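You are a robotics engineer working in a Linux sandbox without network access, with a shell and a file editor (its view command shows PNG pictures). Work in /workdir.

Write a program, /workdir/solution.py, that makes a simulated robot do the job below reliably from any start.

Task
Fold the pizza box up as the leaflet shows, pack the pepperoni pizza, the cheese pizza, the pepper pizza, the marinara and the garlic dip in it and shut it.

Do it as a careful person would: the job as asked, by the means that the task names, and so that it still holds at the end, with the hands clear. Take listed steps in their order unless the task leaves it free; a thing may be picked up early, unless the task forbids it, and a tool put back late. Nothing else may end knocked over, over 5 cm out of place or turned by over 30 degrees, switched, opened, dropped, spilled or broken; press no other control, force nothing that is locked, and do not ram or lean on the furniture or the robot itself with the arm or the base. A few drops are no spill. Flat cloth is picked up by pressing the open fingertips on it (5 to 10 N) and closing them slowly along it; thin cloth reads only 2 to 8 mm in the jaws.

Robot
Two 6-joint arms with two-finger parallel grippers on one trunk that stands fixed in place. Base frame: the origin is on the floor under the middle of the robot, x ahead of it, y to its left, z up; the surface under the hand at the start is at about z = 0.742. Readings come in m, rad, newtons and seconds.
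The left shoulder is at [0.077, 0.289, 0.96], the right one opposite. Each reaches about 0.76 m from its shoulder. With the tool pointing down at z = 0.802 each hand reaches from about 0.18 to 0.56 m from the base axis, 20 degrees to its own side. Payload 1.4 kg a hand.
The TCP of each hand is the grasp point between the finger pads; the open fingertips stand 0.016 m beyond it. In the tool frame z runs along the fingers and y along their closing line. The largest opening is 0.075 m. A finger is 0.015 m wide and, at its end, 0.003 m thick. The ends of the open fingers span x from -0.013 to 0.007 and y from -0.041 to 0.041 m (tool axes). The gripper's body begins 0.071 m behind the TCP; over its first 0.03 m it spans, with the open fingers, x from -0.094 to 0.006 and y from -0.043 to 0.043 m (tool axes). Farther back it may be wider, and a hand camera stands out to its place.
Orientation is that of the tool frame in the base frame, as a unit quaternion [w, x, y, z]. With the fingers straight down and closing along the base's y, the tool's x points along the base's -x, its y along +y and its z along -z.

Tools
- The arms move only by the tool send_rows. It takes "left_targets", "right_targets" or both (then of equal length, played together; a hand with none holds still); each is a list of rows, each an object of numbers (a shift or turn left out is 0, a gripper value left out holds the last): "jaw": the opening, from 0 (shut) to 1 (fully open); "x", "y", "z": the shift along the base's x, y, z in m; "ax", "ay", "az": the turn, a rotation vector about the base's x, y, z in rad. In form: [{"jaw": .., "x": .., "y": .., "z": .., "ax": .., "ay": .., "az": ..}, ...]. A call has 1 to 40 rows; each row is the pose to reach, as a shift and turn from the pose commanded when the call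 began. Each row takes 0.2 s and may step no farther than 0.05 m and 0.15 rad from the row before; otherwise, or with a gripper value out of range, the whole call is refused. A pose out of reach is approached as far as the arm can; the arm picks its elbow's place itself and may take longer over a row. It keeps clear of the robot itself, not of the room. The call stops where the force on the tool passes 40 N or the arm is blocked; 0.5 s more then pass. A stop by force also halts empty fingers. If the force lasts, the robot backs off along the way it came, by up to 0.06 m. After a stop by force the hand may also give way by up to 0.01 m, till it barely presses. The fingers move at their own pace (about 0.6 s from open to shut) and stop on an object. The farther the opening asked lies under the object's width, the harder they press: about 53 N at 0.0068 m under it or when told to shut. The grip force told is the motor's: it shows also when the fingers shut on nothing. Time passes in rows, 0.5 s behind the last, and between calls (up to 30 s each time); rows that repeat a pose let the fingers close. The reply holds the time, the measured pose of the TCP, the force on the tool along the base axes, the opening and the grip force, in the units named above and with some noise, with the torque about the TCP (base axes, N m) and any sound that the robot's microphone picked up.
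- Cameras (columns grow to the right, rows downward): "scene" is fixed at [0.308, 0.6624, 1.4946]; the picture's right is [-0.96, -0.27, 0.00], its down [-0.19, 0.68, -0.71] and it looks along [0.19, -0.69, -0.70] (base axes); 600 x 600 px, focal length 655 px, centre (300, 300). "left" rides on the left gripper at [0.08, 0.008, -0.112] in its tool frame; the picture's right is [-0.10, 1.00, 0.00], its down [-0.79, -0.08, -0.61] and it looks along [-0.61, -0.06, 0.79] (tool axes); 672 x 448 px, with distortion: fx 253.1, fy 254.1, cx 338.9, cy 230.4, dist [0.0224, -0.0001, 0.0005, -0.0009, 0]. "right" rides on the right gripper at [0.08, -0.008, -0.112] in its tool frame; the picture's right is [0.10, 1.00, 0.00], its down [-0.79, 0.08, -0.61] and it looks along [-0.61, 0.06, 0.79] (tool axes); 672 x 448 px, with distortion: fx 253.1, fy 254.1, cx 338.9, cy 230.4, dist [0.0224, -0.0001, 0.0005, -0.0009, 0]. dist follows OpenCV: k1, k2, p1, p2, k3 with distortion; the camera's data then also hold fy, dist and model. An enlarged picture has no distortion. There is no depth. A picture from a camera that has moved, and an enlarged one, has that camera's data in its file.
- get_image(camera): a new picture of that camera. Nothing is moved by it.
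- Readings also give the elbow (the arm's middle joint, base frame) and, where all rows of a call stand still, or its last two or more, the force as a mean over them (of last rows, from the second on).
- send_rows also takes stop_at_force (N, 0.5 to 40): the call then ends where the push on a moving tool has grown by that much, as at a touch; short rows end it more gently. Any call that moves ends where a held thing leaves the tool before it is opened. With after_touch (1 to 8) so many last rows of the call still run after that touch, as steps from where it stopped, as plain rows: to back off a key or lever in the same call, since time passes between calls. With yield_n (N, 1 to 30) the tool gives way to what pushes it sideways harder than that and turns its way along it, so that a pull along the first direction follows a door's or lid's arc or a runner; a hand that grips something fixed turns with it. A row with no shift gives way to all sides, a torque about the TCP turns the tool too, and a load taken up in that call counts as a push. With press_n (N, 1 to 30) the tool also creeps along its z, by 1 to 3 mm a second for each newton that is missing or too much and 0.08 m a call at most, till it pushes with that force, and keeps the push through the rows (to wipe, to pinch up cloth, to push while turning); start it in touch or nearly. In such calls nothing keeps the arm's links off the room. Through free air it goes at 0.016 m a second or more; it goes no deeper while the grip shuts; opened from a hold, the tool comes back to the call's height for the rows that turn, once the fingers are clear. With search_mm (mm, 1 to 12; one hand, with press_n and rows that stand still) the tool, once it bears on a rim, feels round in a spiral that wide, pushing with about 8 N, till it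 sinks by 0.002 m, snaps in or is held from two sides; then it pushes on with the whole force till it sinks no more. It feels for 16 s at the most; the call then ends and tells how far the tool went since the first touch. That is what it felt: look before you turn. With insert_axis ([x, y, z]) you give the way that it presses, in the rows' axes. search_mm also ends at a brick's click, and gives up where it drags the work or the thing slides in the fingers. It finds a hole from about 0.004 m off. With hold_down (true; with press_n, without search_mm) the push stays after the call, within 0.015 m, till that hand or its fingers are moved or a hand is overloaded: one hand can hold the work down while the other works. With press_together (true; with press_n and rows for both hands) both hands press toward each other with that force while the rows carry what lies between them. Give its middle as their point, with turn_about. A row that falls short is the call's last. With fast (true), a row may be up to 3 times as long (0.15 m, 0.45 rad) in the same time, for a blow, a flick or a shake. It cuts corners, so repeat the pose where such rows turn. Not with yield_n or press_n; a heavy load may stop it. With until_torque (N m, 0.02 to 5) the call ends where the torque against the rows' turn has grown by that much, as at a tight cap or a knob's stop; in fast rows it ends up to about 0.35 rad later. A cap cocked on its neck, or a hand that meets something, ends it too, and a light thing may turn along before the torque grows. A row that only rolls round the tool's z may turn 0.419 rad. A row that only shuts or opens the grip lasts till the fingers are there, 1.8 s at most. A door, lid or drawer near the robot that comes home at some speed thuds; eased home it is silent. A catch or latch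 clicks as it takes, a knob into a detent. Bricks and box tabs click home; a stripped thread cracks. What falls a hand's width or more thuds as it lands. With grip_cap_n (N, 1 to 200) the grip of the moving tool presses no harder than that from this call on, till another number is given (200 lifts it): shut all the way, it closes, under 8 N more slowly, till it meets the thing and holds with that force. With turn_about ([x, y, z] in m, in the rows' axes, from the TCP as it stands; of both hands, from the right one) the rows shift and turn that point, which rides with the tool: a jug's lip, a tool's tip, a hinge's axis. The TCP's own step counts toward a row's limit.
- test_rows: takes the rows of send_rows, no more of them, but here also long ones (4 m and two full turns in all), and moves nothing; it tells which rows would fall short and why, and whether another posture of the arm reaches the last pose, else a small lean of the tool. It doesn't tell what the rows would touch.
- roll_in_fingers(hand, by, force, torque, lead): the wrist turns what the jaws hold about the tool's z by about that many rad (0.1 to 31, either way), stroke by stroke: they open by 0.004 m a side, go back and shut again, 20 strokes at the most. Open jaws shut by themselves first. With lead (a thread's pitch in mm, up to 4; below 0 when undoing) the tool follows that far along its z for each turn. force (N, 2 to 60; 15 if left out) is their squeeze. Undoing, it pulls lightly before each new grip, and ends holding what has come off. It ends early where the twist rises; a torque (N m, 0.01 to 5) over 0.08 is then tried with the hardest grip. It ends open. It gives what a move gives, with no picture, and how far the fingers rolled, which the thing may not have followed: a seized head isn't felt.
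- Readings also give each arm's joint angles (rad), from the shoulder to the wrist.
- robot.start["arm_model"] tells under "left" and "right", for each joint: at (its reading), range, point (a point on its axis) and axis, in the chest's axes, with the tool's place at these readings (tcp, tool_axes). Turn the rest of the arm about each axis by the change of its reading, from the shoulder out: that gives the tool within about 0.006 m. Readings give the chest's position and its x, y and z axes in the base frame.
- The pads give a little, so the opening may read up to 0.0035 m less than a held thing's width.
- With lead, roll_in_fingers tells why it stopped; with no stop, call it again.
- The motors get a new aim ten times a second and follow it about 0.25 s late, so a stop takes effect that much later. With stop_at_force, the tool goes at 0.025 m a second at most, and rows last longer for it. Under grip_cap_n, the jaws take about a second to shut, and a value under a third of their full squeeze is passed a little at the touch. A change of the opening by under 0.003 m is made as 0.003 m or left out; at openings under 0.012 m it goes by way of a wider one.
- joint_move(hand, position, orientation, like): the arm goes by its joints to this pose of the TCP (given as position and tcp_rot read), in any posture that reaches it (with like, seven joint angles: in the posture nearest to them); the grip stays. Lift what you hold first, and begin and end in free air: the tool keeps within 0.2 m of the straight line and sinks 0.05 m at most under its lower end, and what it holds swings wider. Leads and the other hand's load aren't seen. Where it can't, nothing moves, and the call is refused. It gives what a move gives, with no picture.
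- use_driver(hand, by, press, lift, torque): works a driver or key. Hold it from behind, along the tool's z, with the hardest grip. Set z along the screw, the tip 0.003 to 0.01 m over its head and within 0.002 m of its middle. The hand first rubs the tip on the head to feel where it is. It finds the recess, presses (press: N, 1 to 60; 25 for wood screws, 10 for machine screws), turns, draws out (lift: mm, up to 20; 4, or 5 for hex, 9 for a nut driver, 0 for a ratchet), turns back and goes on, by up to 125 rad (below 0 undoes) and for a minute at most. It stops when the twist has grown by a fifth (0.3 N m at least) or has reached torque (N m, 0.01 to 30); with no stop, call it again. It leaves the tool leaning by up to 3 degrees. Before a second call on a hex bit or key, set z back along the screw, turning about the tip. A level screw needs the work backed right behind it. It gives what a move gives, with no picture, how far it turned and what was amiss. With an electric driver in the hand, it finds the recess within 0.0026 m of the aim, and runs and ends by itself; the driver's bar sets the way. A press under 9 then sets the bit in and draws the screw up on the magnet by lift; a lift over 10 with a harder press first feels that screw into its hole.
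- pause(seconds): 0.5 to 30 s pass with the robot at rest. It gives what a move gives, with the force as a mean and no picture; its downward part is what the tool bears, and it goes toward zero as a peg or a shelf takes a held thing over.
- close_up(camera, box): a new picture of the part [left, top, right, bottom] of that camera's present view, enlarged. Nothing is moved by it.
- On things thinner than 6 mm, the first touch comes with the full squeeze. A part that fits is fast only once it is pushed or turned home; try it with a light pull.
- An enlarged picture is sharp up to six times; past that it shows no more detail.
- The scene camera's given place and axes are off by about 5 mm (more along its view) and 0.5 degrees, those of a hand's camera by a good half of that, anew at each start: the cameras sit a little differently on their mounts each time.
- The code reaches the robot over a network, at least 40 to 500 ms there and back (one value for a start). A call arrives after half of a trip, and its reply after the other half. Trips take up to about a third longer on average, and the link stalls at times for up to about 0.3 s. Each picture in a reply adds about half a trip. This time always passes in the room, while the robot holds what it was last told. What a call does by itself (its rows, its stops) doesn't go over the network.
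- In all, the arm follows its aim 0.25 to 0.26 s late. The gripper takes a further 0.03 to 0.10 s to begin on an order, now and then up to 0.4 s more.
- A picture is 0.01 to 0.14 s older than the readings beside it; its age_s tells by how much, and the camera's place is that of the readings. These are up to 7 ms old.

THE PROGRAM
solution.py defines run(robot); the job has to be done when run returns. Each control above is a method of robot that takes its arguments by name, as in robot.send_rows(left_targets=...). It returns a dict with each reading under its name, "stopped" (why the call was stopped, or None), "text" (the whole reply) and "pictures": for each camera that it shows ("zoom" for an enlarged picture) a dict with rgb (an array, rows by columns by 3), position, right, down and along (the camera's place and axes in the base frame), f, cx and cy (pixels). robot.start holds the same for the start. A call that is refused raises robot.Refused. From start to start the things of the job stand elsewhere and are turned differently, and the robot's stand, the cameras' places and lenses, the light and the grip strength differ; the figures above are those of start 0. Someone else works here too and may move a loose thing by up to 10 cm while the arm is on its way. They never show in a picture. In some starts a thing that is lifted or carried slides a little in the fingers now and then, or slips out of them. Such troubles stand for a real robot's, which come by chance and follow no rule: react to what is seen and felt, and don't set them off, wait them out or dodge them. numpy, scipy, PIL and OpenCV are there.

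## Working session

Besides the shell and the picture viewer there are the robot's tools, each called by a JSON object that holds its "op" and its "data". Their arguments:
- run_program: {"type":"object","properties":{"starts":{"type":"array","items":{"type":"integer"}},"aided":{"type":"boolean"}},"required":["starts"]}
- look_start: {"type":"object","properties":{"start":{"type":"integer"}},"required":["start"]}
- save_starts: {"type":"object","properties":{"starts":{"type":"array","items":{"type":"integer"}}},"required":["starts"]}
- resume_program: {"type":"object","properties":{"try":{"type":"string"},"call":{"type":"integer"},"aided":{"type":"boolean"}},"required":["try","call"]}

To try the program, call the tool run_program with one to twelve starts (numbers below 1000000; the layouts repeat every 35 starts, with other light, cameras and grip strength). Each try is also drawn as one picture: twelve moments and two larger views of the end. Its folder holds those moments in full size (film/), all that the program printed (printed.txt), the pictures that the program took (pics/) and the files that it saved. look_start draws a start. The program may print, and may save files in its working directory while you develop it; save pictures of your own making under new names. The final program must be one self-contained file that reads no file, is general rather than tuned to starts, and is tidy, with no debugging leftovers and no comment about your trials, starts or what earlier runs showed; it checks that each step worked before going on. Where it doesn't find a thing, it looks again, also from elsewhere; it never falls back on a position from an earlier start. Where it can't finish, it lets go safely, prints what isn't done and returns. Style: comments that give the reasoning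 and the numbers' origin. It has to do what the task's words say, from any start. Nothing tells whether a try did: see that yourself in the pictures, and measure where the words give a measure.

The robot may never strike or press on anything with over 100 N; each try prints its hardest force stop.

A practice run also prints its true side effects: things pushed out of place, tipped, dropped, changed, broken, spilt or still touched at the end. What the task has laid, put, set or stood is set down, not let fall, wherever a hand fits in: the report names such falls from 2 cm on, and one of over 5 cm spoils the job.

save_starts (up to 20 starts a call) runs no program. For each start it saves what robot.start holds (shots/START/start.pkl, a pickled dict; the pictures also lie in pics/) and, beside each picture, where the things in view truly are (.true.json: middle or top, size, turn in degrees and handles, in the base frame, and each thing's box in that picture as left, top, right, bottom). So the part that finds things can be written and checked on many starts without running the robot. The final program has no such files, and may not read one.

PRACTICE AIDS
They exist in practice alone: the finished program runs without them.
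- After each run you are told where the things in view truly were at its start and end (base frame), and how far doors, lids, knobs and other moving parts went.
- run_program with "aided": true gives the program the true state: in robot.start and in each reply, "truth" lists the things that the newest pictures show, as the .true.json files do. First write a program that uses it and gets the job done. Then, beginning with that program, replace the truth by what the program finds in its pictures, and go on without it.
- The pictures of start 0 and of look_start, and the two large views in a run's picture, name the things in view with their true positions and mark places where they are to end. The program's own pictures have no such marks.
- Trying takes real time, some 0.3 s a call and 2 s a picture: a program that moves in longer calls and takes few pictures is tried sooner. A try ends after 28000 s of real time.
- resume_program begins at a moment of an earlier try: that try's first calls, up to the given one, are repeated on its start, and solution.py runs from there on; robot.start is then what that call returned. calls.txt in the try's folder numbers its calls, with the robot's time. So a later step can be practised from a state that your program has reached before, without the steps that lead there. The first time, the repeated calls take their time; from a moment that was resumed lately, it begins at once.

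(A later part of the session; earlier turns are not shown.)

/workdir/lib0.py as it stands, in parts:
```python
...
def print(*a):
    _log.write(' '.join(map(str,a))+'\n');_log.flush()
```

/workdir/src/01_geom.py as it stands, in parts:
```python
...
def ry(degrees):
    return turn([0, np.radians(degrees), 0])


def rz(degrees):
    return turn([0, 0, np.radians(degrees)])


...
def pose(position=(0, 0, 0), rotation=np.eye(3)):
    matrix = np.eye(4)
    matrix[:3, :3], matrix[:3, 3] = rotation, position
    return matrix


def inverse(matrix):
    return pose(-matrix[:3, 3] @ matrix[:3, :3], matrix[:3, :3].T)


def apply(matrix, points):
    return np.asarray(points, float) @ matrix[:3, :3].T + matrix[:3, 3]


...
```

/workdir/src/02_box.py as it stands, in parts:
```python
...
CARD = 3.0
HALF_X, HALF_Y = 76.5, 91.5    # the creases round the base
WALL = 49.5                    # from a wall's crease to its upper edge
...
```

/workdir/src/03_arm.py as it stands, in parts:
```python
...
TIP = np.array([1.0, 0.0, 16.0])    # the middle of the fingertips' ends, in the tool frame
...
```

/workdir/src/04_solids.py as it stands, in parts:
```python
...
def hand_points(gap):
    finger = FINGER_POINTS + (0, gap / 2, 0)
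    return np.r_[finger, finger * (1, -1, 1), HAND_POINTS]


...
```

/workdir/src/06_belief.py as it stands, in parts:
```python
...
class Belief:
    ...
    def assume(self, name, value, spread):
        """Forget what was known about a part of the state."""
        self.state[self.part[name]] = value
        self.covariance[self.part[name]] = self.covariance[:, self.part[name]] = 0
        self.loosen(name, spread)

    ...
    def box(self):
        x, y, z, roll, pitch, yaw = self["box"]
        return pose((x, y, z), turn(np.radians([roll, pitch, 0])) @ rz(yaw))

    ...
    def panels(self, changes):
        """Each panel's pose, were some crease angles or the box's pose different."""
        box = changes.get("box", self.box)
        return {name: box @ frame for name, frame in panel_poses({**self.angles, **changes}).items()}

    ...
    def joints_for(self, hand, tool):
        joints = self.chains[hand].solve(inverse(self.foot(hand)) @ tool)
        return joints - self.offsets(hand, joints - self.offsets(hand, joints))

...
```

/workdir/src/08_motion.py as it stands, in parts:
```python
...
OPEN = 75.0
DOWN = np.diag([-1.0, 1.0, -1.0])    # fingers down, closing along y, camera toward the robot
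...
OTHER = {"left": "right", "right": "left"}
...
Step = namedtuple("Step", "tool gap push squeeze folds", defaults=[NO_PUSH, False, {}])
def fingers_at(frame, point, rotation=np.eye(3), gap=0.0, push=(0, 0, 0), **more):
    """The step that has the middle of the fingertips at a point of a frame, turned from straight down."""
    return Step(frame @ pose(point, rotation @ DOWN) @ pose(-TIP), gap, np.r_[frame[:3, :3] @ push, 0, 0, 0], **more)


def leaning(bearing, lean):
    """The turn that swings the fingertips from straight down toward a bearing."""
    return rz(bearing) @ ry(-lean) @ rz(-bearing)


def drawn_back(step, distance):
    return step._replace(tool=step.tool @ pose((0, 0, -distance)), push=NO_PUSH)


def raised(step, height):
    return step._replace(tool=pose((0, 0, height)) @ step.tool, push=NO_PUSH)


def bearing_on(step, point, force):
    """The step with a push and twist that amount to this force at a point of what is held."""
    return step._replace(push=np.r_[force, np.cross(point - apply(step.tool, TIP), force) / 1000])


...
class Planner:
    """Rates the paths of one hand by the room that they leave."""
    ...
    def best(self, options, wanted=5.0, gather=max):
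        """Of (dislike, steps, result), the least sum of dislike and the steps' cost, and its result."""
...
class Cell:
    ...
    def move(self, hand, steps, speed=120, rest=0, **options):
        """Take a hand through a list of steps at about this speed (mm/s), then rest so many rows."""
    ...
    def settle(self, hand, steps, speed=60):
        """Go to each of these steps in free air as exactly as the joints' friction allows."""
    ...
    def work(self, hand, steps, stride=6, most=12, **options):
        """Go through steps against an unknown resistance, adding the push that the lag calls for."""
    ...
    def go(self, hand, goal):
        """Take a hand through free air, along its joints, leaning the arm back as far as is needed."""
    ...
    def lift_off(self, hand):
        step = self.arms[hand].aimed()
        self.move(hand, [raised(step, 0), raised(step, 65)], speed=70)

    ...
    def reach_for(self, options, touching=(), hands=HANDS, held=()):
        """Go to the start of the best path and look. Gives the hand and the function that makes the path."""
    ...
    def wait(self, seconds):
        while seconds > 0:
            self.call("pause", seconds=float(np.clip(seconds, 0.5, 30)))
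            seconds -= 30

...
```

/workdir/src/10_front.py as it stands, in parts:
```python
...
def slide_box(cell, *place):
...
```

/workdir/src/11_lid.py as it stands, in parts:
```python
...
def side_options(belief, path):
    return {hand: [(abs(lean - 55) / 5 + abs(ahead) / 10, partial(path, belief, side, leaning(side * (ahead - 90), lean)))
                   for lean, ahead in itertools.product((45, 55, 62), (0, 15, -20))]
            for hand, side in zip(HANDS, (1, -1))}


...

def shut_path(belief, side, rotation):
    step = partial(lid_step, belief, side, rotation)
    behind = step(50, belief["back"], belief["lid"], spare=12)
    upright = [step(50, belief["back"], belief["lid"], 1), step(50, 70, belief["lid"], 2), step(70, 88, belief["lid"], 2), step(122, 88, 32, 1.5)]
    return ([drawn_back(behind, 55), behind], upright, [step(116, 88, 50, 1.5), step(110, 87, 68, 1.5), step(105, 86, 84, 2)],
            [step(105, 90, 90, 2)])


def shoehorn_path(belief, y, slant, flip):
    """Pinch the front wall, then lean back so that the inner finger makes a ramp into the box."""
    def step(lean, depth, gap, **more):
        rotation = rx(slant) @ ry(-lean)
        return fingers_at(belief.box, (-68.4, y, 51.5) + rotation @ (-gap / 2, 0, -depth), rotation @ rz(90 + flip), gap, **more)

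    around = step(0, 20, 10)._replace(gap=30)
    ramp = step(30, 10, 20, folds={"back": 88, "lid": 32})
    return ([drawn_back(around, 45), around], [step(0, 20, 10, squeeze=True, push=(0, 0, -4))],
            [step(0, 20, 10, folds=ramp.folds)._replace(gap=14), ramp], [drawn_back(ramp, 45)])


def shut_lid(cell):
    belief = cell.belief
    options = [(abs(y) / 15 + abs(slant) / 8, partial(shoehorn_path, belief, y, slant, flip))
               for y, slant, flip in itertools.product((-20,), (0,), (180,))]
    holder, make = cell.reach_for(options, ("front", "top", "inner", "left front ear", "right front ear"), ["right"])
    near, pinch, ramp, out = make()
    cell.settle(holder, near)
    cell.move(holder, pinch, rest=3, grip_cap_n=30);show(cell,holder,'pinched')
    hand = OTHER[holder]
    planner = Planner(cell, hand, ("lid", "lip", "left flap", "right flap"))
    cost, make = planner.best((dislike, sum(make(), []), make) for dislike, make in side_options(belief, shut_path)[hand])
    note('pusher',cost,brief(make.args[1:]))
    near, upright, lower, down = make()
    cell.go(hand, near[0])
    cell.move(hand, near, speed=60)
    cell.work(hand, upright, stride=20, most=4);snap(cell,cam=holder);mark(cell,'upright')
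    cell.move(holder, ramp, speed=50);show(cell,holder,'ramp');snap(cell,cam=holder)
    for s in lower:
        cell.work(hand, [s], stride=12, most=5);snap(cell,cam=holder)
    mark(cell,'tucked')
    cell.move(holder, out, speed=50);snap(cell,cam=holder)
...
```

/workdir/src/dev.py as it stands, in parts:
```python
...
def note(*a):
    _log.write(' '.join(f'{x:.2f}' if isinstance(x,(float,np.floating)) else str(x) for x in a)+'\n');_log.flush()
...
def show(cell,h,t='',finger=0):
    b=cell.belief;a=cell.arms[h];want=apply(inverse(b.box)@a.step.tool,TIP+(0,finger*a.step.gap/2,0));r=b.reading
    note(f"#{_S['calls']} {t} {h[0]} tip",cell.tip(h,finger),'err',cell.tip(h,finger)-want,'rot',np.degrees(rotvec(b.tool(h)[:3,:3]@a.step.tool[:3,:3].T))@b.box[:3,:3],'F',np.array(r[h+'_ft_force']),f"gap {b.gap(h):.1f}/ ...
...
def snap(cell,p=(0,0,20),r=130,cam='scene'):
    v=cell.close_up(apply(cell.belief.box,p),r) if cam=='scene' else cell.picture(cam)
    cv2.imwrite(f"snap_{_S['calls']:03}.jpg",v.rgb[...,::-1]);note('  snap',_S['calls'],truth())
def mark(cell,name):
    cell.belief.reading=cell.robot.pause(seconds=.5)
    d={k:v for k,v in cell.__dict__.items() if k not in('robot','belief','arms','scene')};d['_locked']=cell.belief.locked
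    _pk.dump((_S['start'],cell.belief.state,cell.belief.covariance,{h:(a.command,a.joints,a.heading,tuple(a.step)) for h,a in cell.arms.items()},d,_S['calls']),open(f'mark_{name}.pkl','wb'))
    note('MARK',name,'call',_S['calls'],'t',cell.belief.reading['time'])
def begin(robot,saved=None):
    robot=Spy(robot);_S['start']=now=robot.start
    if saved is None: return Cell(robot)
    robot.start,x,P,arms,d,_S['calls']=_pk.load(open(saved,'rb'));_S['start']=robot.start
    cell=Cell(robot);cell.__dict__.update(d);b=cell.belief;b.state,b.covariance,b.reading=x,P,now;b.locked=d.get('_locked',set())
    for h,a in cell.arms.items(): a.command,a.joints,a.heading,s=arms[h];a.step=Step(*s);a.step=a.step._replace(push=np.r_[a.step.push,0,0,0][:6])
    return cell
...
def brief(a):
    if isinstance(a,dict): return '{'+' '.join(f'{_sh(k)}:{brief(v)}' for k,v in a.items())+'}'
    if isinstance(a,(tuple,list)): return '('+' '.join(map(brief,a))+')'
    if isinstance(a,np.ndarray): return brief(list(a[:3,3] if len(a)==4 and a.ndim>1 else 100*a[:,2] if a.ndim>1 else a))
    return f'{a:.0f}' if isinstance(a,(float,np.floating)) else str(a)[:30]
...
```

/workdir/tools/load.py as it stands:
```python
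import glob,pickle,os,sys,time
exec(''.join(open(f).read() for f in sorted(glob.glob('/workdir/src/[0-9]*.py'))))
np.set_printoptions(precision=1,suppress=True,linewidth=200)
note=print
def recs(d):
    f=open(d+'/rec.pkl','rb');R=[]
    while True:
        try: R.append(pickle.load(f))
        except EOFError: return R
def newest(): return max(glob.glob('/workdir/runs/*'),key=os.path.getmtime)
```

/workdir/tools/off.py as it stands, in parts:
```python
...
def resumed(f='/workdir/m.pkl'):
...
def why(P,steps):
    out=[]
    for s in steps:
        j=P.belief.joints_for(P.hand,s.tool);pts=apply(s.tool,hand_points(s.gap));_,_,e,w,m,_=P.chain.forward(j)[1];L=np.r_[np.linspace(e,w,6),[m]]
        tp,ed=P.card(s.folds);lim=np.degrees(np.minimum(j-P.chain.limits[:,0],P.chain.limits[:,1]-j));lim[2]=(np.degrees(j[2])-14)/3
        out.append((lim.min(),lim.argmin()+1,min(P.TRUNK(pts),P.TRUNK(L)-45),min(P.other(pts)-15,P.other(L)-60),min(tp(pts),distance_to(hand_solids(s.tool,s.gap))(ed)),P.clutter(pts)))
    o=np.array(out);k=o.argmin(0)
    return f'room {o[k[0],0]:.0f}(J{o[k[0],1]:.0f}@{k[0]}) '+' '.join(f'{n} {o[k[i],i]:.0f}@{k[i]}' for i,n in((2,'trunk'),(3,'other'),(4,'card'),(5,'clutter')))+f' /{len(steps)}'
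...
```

```bash
cd /workdir && ./last 4 0.45 'snap_*'
```

```text
runs/069_start10
  look 492_right q=0.88 E top=83(72) inner=97(107) T back=39 front=90 inner=107 L=89 lbe=84 lfe=90 lid=11 R=88 rbe=84 top=72 box=(411 -161 737 y33 t0)
  snap 497 T back=36 front=91 inner=94 R=89 top=87 box=(412 -161 737 y33 t0)
MARK repressed call 500 t 1589.20
chose right 1.3 shoehorn_path (-20 0 180) None
  look 502_right q=0.82 E inner=97(93) dbox=[-2.9 -0.3  0.3 -0.5] T front=89 inner=93 lbe=85 rbe=85 top=86 box=(412 -160 737 y33 t0)
#505 pinched r tip [-77.8 -20.2  25.7] err [-4.4 -0.2 -5.8] rot [-0.4  0.9 -0.3] F [0.5 0.1 0.8] gap 9.0/35 T front=90 inner=96 lbe=84 rbe=84 top=85 box=(406 -164 737 y32 t0)
pusher 1.57 (1 (-0 88 47))
#510 work [-0.3  0.5  1.2] l tip [164.3  59.6  52.2] err [-2.3 -0.4  0.1] rot [-0.4  0.1 -0.4] F [ 1.  -0.5 -1.9] gap 0.0/37 T back=37 lbe=85 lf=92 lip=91 box=(407 -164 737 y32 t0)
#515 work [-0.3 -0.3  0.6] l tip [109.5  61.6  92.8] err [-2.6  1.6 -1.5] rot [-0.2  0.2 -0.2] F [ 0.8  0.7 -0.3] gap 0.0/36 T back=66 lbe=88 lid=15 rbe=88
#519 work [-0.7 -0.3  0.5] l tip [ 74.4  60.2 118.4] err [ 0.6  0.2 -1.3] rot [-0.1  0.   0.3] F [ 2.  -0.5 -1.4] gap 0.0/36 T back=81 lbe=89 lid=18 rbe=89 box=(406 -164 737 y32 t0)
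#523 work [-0.5 -0.2  0.1] l tip [ 25.4  59.7 159.5] err [ 1.9 -0.3  0.7] rot [-0.3 -0.3  0.4] F [ 1.8 -0.7 -0.7] gap 0.0/37 T back=90 lbe=90 lid=25 rf=92 box=(406 -164 737 y33 t0)
  snap 524 
MARK upright call 525 t 1621.00
#526 ramp r tip [-75.8 -19.2  36.1] err [-3.8  0.8 -1.7] rot [-0.2  0.9  0.1] F [ 0.7  1.  -1. ] gap 20.6/0 T back=85 lbe=89 lid=20 top=83 box=(401 -155 751 y43 t10)
  snap 527 T box=(396 -153 748 y47 t8)
#533 work [ 0.2 -2.  -1.3] l tip [ -1.3  58.1 134.1] err [ 2.2 -1.9  2. ] rot [-0.8 -0.4  0.7] F [0.3 0.6 1.4] gap 0.0/36 T back=90 lbe=90 lid=27 box=(384 -143 761 y58 t18)
  snap 534 
#543 work [-1.1 -4.2 -4.5] l tip [ -7.1  56.8 108.9] err [11.1 -3.2  7.9] rot [-1.7 -0.7  1.9] F [2.9 6.9 6.7] gap 0.0/37 T back=91 lid=46 lip=81 box=(386 -148 753 y56 t12)
  snap 544 
#553 work [-3.5 -3.5 -4. ] l tip [-2.9 52.7 82.8] err [19.8 -7.3 10.9] rot [-2.5 -1.5  4.2] F [4.8 7.4 6.4] gap 0.0/37 T back=90 lid=56 lip=35 box=(386 -156 737 y53 t0)
  snap 554 
MARK tucked call 555 t 1646.50
  TEXT stopped in row 4 (right hand): the held thing left the tool; the commanded pose is now the measured one
  snap 558 T back=84 lbe=89 lid=42 lip=42 box=(347 -191 737 y56 t0)
#567 work [-1.  -6.2 -6.9] l tip [-23.   58.8  55.9] err [ 5.5 -1.2  2.9] rot [-0.4 -1.1  1.5] F [-1.   1.8  2. ] gap 0.0/36 T back=59 lbe=87 lid=32 rbe=87 box=(308 -222 737 y71 t0)
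  snap 568 
#569 press 8 l tip [-8.7 71.9 35.6] err [ 19.8  11.9 -17.3] rot [ 4.  -2.6  4.1] F [-0.1 -0.1 -0.3] gap 0.0/37 T back=47 lbe=86 lid=30 rbe=86
#570 press 15 l tip [ -8.3 108.7  -1.8] err [ 20.2  48.7 -54.8] rot [13.  -2.9  4.2] F [0.1 1.2 3.7] gap 0.0/36 
#571 press 25 l tip [ -8.2 110.5  -2.3] err [ 20.3  50.5 -55.2] rot [12.9 -3.1  4.1] F [ 2.1 -2.2  1.9] gap 0.0/36 
  snap 572 
MARK pressed call 573 t 1662.50
  snap 575 T back=57 lbe=87 lid=31 lip=44 rbe=87 box=(308 -224 737 y72 t0)
  snap 577 
0
```

```bash
cd /workdir
cp runs/069_start10/mark_repressed.pkl m.pkl
python3 - <<'E'
s=open('src/11_lid.py').read()
s=s[:s.index('def shut_path')]
s+='''def shut_path(belief, side, rotation):
    step = partial(lid_step, belief, side, rotation)
    behind = step(50, belief["back"], belief["lid"], spare=12)
    swing = [step(50, belief["back"], belief["lid"], 1), step(50, 70, belief["lid"], 1), step(70, 88, belief["lid"], 1),
             step(85, 88, 35, 1), step(85, 87, 60, 1)]
    return [drawn_back(behind, 55), behind], swing, [step(85, 86, 70, 1), step(85, 86, 80, 1)], [step(85, 88, 92, 1)]


def side_hold_path(belief, side, x, ahead, lean):
    """The slanted edges of the shut fingers lie across the top of a side wall."""
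    point = apply(belief.box, (x, side * HALF_Y, WALL))
    rotation = belief.box[:3, :3] @ rz(side * (ahead - 90)) @ ry(-lean) @ rz(180) @ DOWN
    step = Step(pose(point, rotation) @ pose((20, 0, 0)), 0)
    return [raised(step, 50), raised(step, 5)], [bearing_on(step, point, belief.box[:3, :3] @ (0, -side, -15))]


def tuck_path(belief, y, lean, ahead, heading):
    rotation = rz(ahead) @ ry(-lean) @ rz(heading)
    return [[fingers_at(belief.box, (x, y, z), rotation, folds={"back": 87, "lid": 60}) for x, z in ((-110, 110), (-90, 85), (-62, 85), (-62, 66), (-90, 70))]]


def shut_lid(cell):
    belief = cell.belief
    options = [(abs(ahead) / 15 + abs(lean - 40) / 4, partial(side_hold_path, belief, -1, -40, ahead, lean))
               for ahead, lean in itertools.product((0, 15, 30), (33, 40))]
    holder, make = cell.reach_for(options, ("right",), ["right"])
    over, hold = make()
    cell.move(holder, over + hold, speed=50, rest=2);show(cell,holder,'held')
    hand = OTHER[holder]
    planner = Planner(cell, hand, ("lid", "lip", "left flap", "right flap"))
    cost, make = planner.best((dislike, sum(make(), []), make) for dislike, make in side_options(belief, shut_path)[hand])
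    note('pusher',cost,brief(make.args[1:]))
    near, swing, lower, down = make()
    cell.go(hand, near[0])
    cell.move(hand, near, speed=60)
    cell.work(hand, swing, stride=30, most=4);snap(cell,cam=hand);show(cell,holder,'held')
    belief.assume("back", 87, 2);belief.assume("lid", 60, 3)
    cell.move(holder, [over[1], drawn_back(over[1], 60)], speed=50);snap(cell,cam=hand);mark(cell,'swung')
    paths = [(abs(ahead) / 15 + abs(lean - 50) / 4, partial(tuck_path, belief, 0, lean, ahead, heading))
             for lean, ahead, heading in itertools.product((40, 50), (0, 20, -20), (0, 90, -90))]
    cost, make = Planner(cell, holder, ("lip",)).best((dislike, make()[0], make) for dislike, make in paths)
    note('tuck',cost,brief(make.args[1:]))
    [tuck] = make()
    cell.go(holder, tuck[0])
    cell.work(hand, lower[:1], stride=30, most=3);snap(cell,cam=hand)
    cell.settle(holder, tuck[1:4]);show(cell,holder,'tuck');snap(cell,cam=hand)
    cell.work(hand, lower[1:], stride=30, most=3);snap(cell,cam=hand)
    cell.move(holder, tuck[4:])
    cell.work(hand, down, stride=30, most=8);snap(cell,cam=hand)
    cell.move(hand,[bearing_on(down[-1],apply(down[-1].tool,TIP),(0,0,-10))],rest=4);cell.wait(30)
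    snap(cell,cam=hand);mark(cell,'pressed')
    cell.lift_off(hand);snap(cell,cam=hand);cell.wait(30);snap(cell)
'''
open('src/11_lid.py','w').write(s)
E
cat > exp.py <<'E'
@guarded
def run(robot):
    cell=begin(robot,'/workdir/m.pkl');b=cell.belief
    slide_box(cell,395,18)
    shut_lid(cell)
E
./dry; ./mk
```

```text
  > room 10(J6@6) trunk 56@0 other 124@0 card 15@3 clutter 41@5 /7 cost 0
chose left 0.2 slide_path (left (35 50 0 180 25 0) (395 -157 737)) None
  > room 30(J3@0) trunk 82@0 other 449@0 card 20@2 clutter 2@2 /3 cost 2
chose right 2.2 side_hold_path (-1 -40 0 33) None
pusher 0.0 (1 (-0 82 57))
tuck 777.732050955864 (0 40 20 0)
```

```bash
cd /workdir && cat > /tmp/t.py <<'E'
exec(open('tools/off.py').read())
cell=resumed();b=cell.belief
for x,yaw in((395,18),(430,25)):
  b.state[b.part['box'][[0,5]]]=x,yaw
  p=shut_path(b,1,leaning(-90,55));print(x,why(Planner(cell,'left',("lid", "lip", "left flap", "right flap"),[b.joints_for('right',side_hold_path(b,-1,-40,0,36)[1][0].tool)]),sum(p,[])))
  P=Planner(cell,'right',('lip',),[b.joints_for('left',p[2][0].tool)])
  for lean,ahead,heading in itertools.product((30,45),(0,25),(0,90,-90)):
    print(lean,ahead,heading,why(P,tuck_path(b,0,lean,ahead,heading)[0][1:]))
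E
python3 /tmp/t.py | cut -c1-130
```

```text
395 room 19(J3@1) trunk 46@9 other 83@9 card 13@9 clutter 20@1 /10
30 0 0 room 43(J3@1) trunk -4@3 other 18@2 card -2@2 clutter 74@2 /4
30 0 90 room 46(J3@1) trunk -13@0 other 24@1 card 12@2 clutter 84@3 /4
30 0 -90 room 31(J6@2) trunk 2@2 other 22@2 card 12@2 clutter 55@3 /4
30 25 0 room 43(J3@1) trunk 15@3 other 14@2 card -4@2 clutter 74@2 /4
30 25 90 room 16(J6@1) trunk -15@0 other 34@1 card 12@2 clutter 66@3 /4
30 25 -90 room 44(J3@1) trunk 15@3 other 42@1 card -2@2 clutter 55@3 /4
45 0 0 room 49(J3@1) trunk -24@0 other 30@2 card 10@2 clutter 44@3 /4
45 0 90 room 47(J6@1) trunk -49@0 other 27@1 card 12@2 clutter 76@3 /4
45 0 -90 room 31(J6@2) trunk -46@0 other 25@1 card 12@2 clutter 41@2 /4
45 25 0 room 48(J3@1) trunk -5@2 other 35@2 card 9@2 clutter 34@2 /4
45 25 90 room 15(J6@1) trunk -57@0 other 43@1 card 12@2 clutter 54@3 /4
45 25 -90 room 49(J3@1) trunk -13@3 other 43@1 card 8@2 clutter 41@2 /4
430 room 20(J3@1) trunk 51@9 other 83@9 card 13@9 clutter 14@1 /10
30 0 0 room 41(J3@1) trunk 25@3 other 18@2 card -2@2 clutter 74@2 /4
30 0 90 room 33(J6@1) trunk 3@3 other 24@1 card 12@2 clutter 71@3 /4
30 0 -90 room 42(J6@2) trunk 19@0 other 22@2 card 12@2 clutter 55@3 /4
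30 25 0 room 40(J3@1) trunk 50@0 other 14@2 card -4@2 clutter 74@2 /4
30 25 90 room 0(J6@0) trunk 5@3 other 34@1 card 12@2 clutter 62@2 /4
30 25 -90 room 40(J3@1) trunk 44@3 other 42@1 card -2@2 clutter 55@3 /4
45 0 0 room 47(J3@1) trunk -4@3 other 30@2 card 10@2 clutter 34@2 /4
45 0 90 room 33(J6@1) trunk -29@3 other 27@1 card 12@2 clutter 62@3 /4
45 0 -90 room 42(J6@2) trunk -16@0 other 25@1 card 12@2 clutter 41@2 /4
45 25 0 room 45(J3@1) trunk 14@0 other 35@2 card 9@2 clutter 34@2 /4
45 25 90 room -1(J6@0) trunk -25@3 other 43@1 card 12@2 clutter 45@3 /4
45 25 -90 room 44(J3@1) trunk 22@3 other 43@1 card 8@2 clutter 41@2 /4
```

```bash
cd /workdir && sed -i 's/slide_box(cell,395,18)/slide_box(cell,435,28)/' exp.py; ./dry; ./mk
```

```text
  > room 13(J3@6) trunk 56@0 other 124@0 card 15@3 clutter 42@5 /7 cost 0
chose left 0.2 slide_path (left (35 50 0 180 25 0) (435 -159 737)) None
  > room 14(J4@0) trunk 94@0 other 473@0 card 20@2 clutter 2@2 /3 cost 2
chose right 2.2 side_hold_path (-1 -40 0 33) None
pusher 0.0 (1 (-0 82 57))
tuck 1.3333333333333333 (0 50 20 -90)
```

{"op": "resume_program", "data": {"try": "069_start10", "call": 500, "aided": true}}

```text
start 10: the program ran to its end; ended at 1744 s after 65 calls; force stops 0; side effects: pz box lid is still touched; picture: runs/070_start10/film.png
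truly, at the start (base frame, m): pizza box middle [0.381, -0.158, 0.737], turned -94.0 degrees; pepperoni pizza middle [0.582, 0.08, 0.753], turned -96.0 degrees; pizza box inside top [0.383, -0.158, 0.738], turned -94.0 degrees; cheese pizza middle [0.509, 0.088, 0.753], turned -94.0 degrees; pepper pizza middle [0.435, 0.096, 0.753], turned -97.0 degrees; marinara middle [0.368, 0.144, 0.754], turned -96.0 degrees; garlic dip middle [0.359, 0.065, 0.754], turned -96.0 degrees; orange t-shirt middle [0.399, 0.347, 0.762], its own corners (two of the hem, then the upper outer ends) [[0.416, 0.289, 0.741], [0.373, 0.32, 0.737], [0.434, 0.352, 0.736], [0.254, 0.362, 0.742]], the middle of its top edge [0.366, 0.391, 0.737], 20% lying open; pizza box left front ear middle [0.286, -0.036, 0.737], turned to -0.0 degrees (shut 90.0, open 0.0); pizza box wall top middle [0.252, -0.15, 0.737], turned to -0.0 degrees (shut 90.0, open 0.0); pizza box front wall middle [0.28, -0.152, 0.737], turned to -0.0 degrees (shut 90.0, open 0.0); pizza box inner wall middle [0.225, -0.148, 0.737], turned to 0.0 degrees (shut 90.0, open 0.0); wooden serving board middle [0.468, 0.093, 0.739], turned -96.0 degrees; pizza box left side middle [0.388, -0.042, 0.737], turned to 0.0 degrees (shut 90.0, open 0.0); pizza box right front ear middle [0.271, -0.268, 0.737], turned to -0.0 degrees (shut 90.0, open 0.0); yo-yo middle [0.592, 0.209, 0.751], turned -96.0 degrees
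truly, at the end (base frame, m): pizza box middle [0.358, -0.232, 0.737], turned -26.0 degrees; pepperoni pizza middle [0.582, 0.08, 0.753], turned -96.0 degrees; pizza box inside top [0.359, -0.23, 0.738], turned -26.0 degrees; cheese pizza middle [0.509, 0.088, 0.753], turned -94.0 degrees; pepper pizza middle [0.435, 0.096, 0.753], turned -97.0 degrees; pizza box lid middle [0.412, -0.122, 0.846], turned to 22.9 degrees (shut 90.0, open 0.0); pizza box lid flap middle [0.411, -0.125, 0.92], turned to 90.6 degrees (shut 90.0, open 0.0); pizza box left lid wing middle [0.327, -0.1, 0.853], turned to 92.2 degrees (shut 90.0, open 0.0); pizza box left back ear middle [0.333, -0.136, 0.762], turned to 86.6 degrees (shut 90.0, open 0.0); pizza box left side middle [0.276, -0.191, 0.761], turned to 89.1 degrees (shut 90.0, open 0.0); pizza box wall top middle [0.326, -0.298, 0.786], turned to 86.1 degrees (shut 90.0, open 0.0); pizza box back wall middle [0.398, -0.15, 0.757], turned to 53.6 degrees (shut 90.0, open 0.0); pizza box inner wall middle [0.328, -0.294, 0.762], turned to 93.1 degrees (shut 90.0, open 0.0); pizza box front wall middle [0.324, -0.301, 0.761], turned to 89.4 degrees (shut 90.0, open 0.0); pizza box left front ear middle [0.27, -0.27, 0.762], turned to 89.6 degrees (shut 90.0, open 0.0); pizza box right lid wing middle [0.482, -0.176, 0.853], turned to 91.8 degrees (shut 90.0, open 0.0)
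truly, parts that move: pizza box left front ear turns from 90 (shut) to 0 (open) degrees: -0 at the start, -0 to 90.1 on the way, 89.6 at the end; pizza box wall top turns from 90 (shut) to 0 (open) degrees: -0 at the start, -0 to 87.6 on the way, 86.1 at the end; pizza box front wall turns from 90 (shut) to 0 (open) degrees: -0 at the start, -0 to 90.6 on the way, 89.4 at the end; pizza box inner wall turns from 90 (shut) to 0 (open) degrees: 0 at the start, 0 to 106.6 on the way, 93.1 at the end; pizza box left side turns from 90 (shut) to 0 (open) degrees: 0 at the start, 0 to 89.2 on the way, 89.1 at the end; pizza box right front ear turns from 90 (shut) to 0 (open) degrees: -0 at the start, -0 to -0 on the way, -0 at the end; pizza box lid flap turns from 90 (shut) to 0 (open) degrees: 90.8 at the start, 90.6 to 90.8 on the way, 90.6 at the end; pizza box left lid wing turns from 90 (shut) to 0 (open) degrees: 92.3 at the start, 92.2 to 92.3 on the way, 92.2 at the end
```

```bash
cd /workdir && ./last 3 0.55 'snap_*'
```

```text
runs/070_start10
chose left 0.2 slide_path (left (35 50 0 180 25 0) (435 -159 737)) None
  look 503_left q=0.84 E inner=97(93) T back=36 front=89 inner=93 L=89 lbe=85 lf=92 lfe=90 lid=11 top=86 box=(412 -160 737 y33 t0)
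#507 work [0. 0. 0.] l tip [62.5 76.8 24.3] err [-0.1  1.6 -0.2] rot [0.3 0.  0.1] F [-2.   1.9 -0.4] gap 2.1/53 T lbe=84 rbe=85 box=(435 -160 737 y28 t0)
  look 511_left q=0.90 E dbox=[1.1 3.3 0.3 0.1] T lip=91 rf=92
chose right 2.2 side_hold_path (-1 -40 0 33) None
  look 514_right q=0.87 E inner=97(93) dbox=[-1.7  2.6  0.2 -0.3] T R=89
#515 held r tip [-41.3 -67.3  43. ] err [-1.3 -2.2 -4.5] rot [-0.8  0.3  0.3] F [ 0.9 -1.2 15.4] gap 0.0/41 
pusher 0.00 (1 (-0 82 57))
#519 work [-0.8  0.6  1.4] l tip [171.6  58.5  44.2] err [-2.7 -1.5  0.6] rot [-0.2  0.4 -0.6] F [ 2.   0.2 -1.8] gap 0.0/41 
#522 work [-0.6  0.4  1. ] l tip [114.   61.2  92.2] err [ 0.4  1.2 -1.9] rot [0.3 0.5 0. ] F [ 0.8 -0.3 -0.2] gap 0.0/41 T back=66 lbe=88 lid=16 R=90
#526 work [-1.1  0.4  0.4] l tip [ 74.8  58.3 123. ] err [ 1.1 -1.7  3.3] rot [-0.7 -0.5 -0.1] F [ 0.   0.2 -0.5] gap 0.0/41 T lbe=89 lid=19 box=(434 -160 737 y28 t0)
#529 work [-1.6  0.6  0.6] l tip [ 39.8  61.5 122.7] err [ 1.9  1.5 -1.9] rot [0.6 0.1 0.2] F [2.4 0.3 0.9] gap 0.0/40 T lbe=90 lid=27 box=(431 -159 737 y30 t0)
#534 work [-1.6 -1.4 -1.5] l tip [ 13.   58.1 104.5] err [ 1.9 -1.9  3.7] rot [-0.7 -0.3  0.1] F [1.7 1.7 3.2] gap 0.0/41 T lid=48 rf=96
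  snap 535 T rbe=90
#535 held r tip [-41.4 -65.7  43.4] err [-1.4 -0.5 -4.1] rot [-0.3  0.4  0.1] F [ 0.8 -0.2 13.6] gap 0.0/41 
  snap 537 T back=54 lbe=87 lid=24 rbe=87 rf=92 box=(366 -223 737 y57 t0)
MARK swung call 538 t 1657.80
tuck 1.82 (0 50 20 -90)
#542 work [ 0.2 -0.3  0.2] l tip [ 3.  62.9 82.7] err [-1.5  2.9 -6.2] rot [0.9 0.3 0.1] F [-0.4  0.  -0.5] gap 0.0/41 T back=52 lbe=86 box=(366 -225 737 y57 t0)
  snap 543 
#547 tuck r tip [-63.3   1.4  65. ] err [-1.3  1.4 -1. ] rot [ 0.1  0.3 -0.1] F [-1.2 -0.8  0.9] gap 0.0/41 T box=(365 -225 737 y58 t0)
  snap 548 
#551 work [ 0.3 -0.8 -0.2] l tip [-2.1 62.7 69. ] err [-0.7  2.7 -5.4] rot [0.9 0.2 0.1] F [-0.3 -0.8  0.3] gap 0.0/41 T back=51 box=(365 -226 737 y58 t0)
  snap 552 
#556 work [ 0.3 -0.9 -0.1] l tip [-7.8 62.8 46.9] err [-1.   2.8 -5.9] rot [0.9 0.2 0.2] F [-0.3  1.5  0.4] gap 0.0/40 T back=48 lid=23 box=(365 -227 737 y59 t0)
  snap 557 
  snap 560 T back=47 rbe=86
MARK pressed call 561 t 1711.10
  snap 563 T back=54 lbe=87 rbe=87 box=(358 -232 737 y64 t0)
  snap 565 
0
```

```bash
cd /workdir
python3 - <<'E'
s=open('src/11_lid.py').read()
a=s.index('def side_hold_path');hold=s[a:s.index('def tuck_path')]
s=s[:s.index('def shut_path')]
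s+=hold.replace("pose((20, 0, 0))","pose((16, 0, -4))")+'''def shut_path(belief, side, lean, ahead):
    """The open jaws reach in from one side: the rear fingertip pushes the lid, the front one catches and tucks the lip."""
    def step(back, lid, radius, gap=OPEN - 1, roll=0, spare=0.0):
        folds = {"back": back, "lid": lid}
        panel = belief.panels(folds)["lid"]
        frame = pose(apply(panel, (HALF_X + WALL + radius, side * 58, 0)), belief.box[:3, :3] @ ry(-roll) @ rz(side * ahead))
        step = fingers_at(frame, (-gap / 2, 0, 0), rz(-side * 90) @ ry(-lean), gap, folds=folds)
        points = apply(step.tool, hand_points(gap))
        points = apply(inverse(panel), points[apply(inverse(frame), points)[:, 0] > -1])
        depth = points[(side * points[:, 1] < HALF_Y) & (points[:, 0] < 272), 2].max() + CARD / 2 + spare
        return step._replace(tool=pose(-depth * panel[:3, 2]) @ step.tool, push=np.r_[(not spare) * panel[:3, 2], 0, 0, 0])

    back, lid = belief["back"], belief["lid"]
    behind = step(back, lid, 115, spare=8)
    return ([drawn_back(behind, 55), behind], [step(back, lid, 115), step(70, lid + 5, 115), step(88, 25, 120), step(88, 52, 120, 45)],
            [step(87, 62, 105, 55, 5), step(86, 70, 80, 65, 10), step(86, 80, 80, 63, 10), step(86, 87, 80, 63, 3)],
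            [step(88, 92, 85, 30)])


def shut_lid(cell):
    belief = cell.belief
    options = [(abs(ahead) / 15 + abs(lean - 40) / 4, partial(side_hold_path, belief, -1, -40, ahead, lean))
               for ahead, lean in itertools.product((0, 15, 30), (33, 40))]
    holder, make = cell.reach_for(options, ("right",), ["right"])
    over, hold = make()
    cell.move(holder, over + hold, speed=50, rest=2);show(cell,holder,'held')
    hand = OTHER[holder]
    planner = Planner(cell, hand, ("lid", "lip"))
    paths = [(abs(ahead) / 5 + abs(lean - 50) / 5, partial(shut_path, belief, 1, lean, ahead)) for lean, ahead in itertools.product((42, 50, 56), (0, 12, -12))]
    cost, make = planner.best((dislike, sum(make(), []), make) for dislike, make in paths)
    note('pusher',cost,brief(make.args[1:]))
    near, swing, lower, down = make()
    cell.go(hand, near[0])
    cell.move(hand, near, speed=60)
    cell.work(hand, swing, stride=30, most=3);snap(cell,cam=hand);show(cell,holder,'held')
    belief.assume("back", 87, 2);belief.assume("lid", 55, 3)
    cell.move(holder, [over[1], drawn_back(over[1], 80)], speed=50);snap(cell,cam=hand);mark(cell,'swung')
    for s in lower+down:
        cell.work(hand, [s], stride=30, most=4);snap(cell,cam=hand)
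    cell.move(hand,[bearing_on(down[-1],apply(down[-1].tool,TIP),(0,0,-10))],rest=4);cell.wait(30)
    snap(cell,cam=hand);mark(cell,'pressed')
    cell.lift_off(hand);snap(cell,cam=hand);cell.wait(30);snap(cell)
'''
open('src/11_lid.py','w').write(s)
E
sed -i 's/slide_box(cell,435,28)/slide_box(cell,370,20)/' exp.py; ./dry; ./mk
```

```text
  > room 15(J6@6) trunk 56@0 other 124@0 card 15@4 clutter 41@5 /7 cost 0
chose left 0.2 slide_path (left (35 50 0 180 25 0) (370 -156 737)) None
  > room 30(J4@0) trunk 87@0 other 447@0 card 20@2 clutter 4@2 /3 cost 2
chose right 1.9 side_hold_path (-1 -40 0 33) None
pusher 25.23998150324843 (1 50 12)
```

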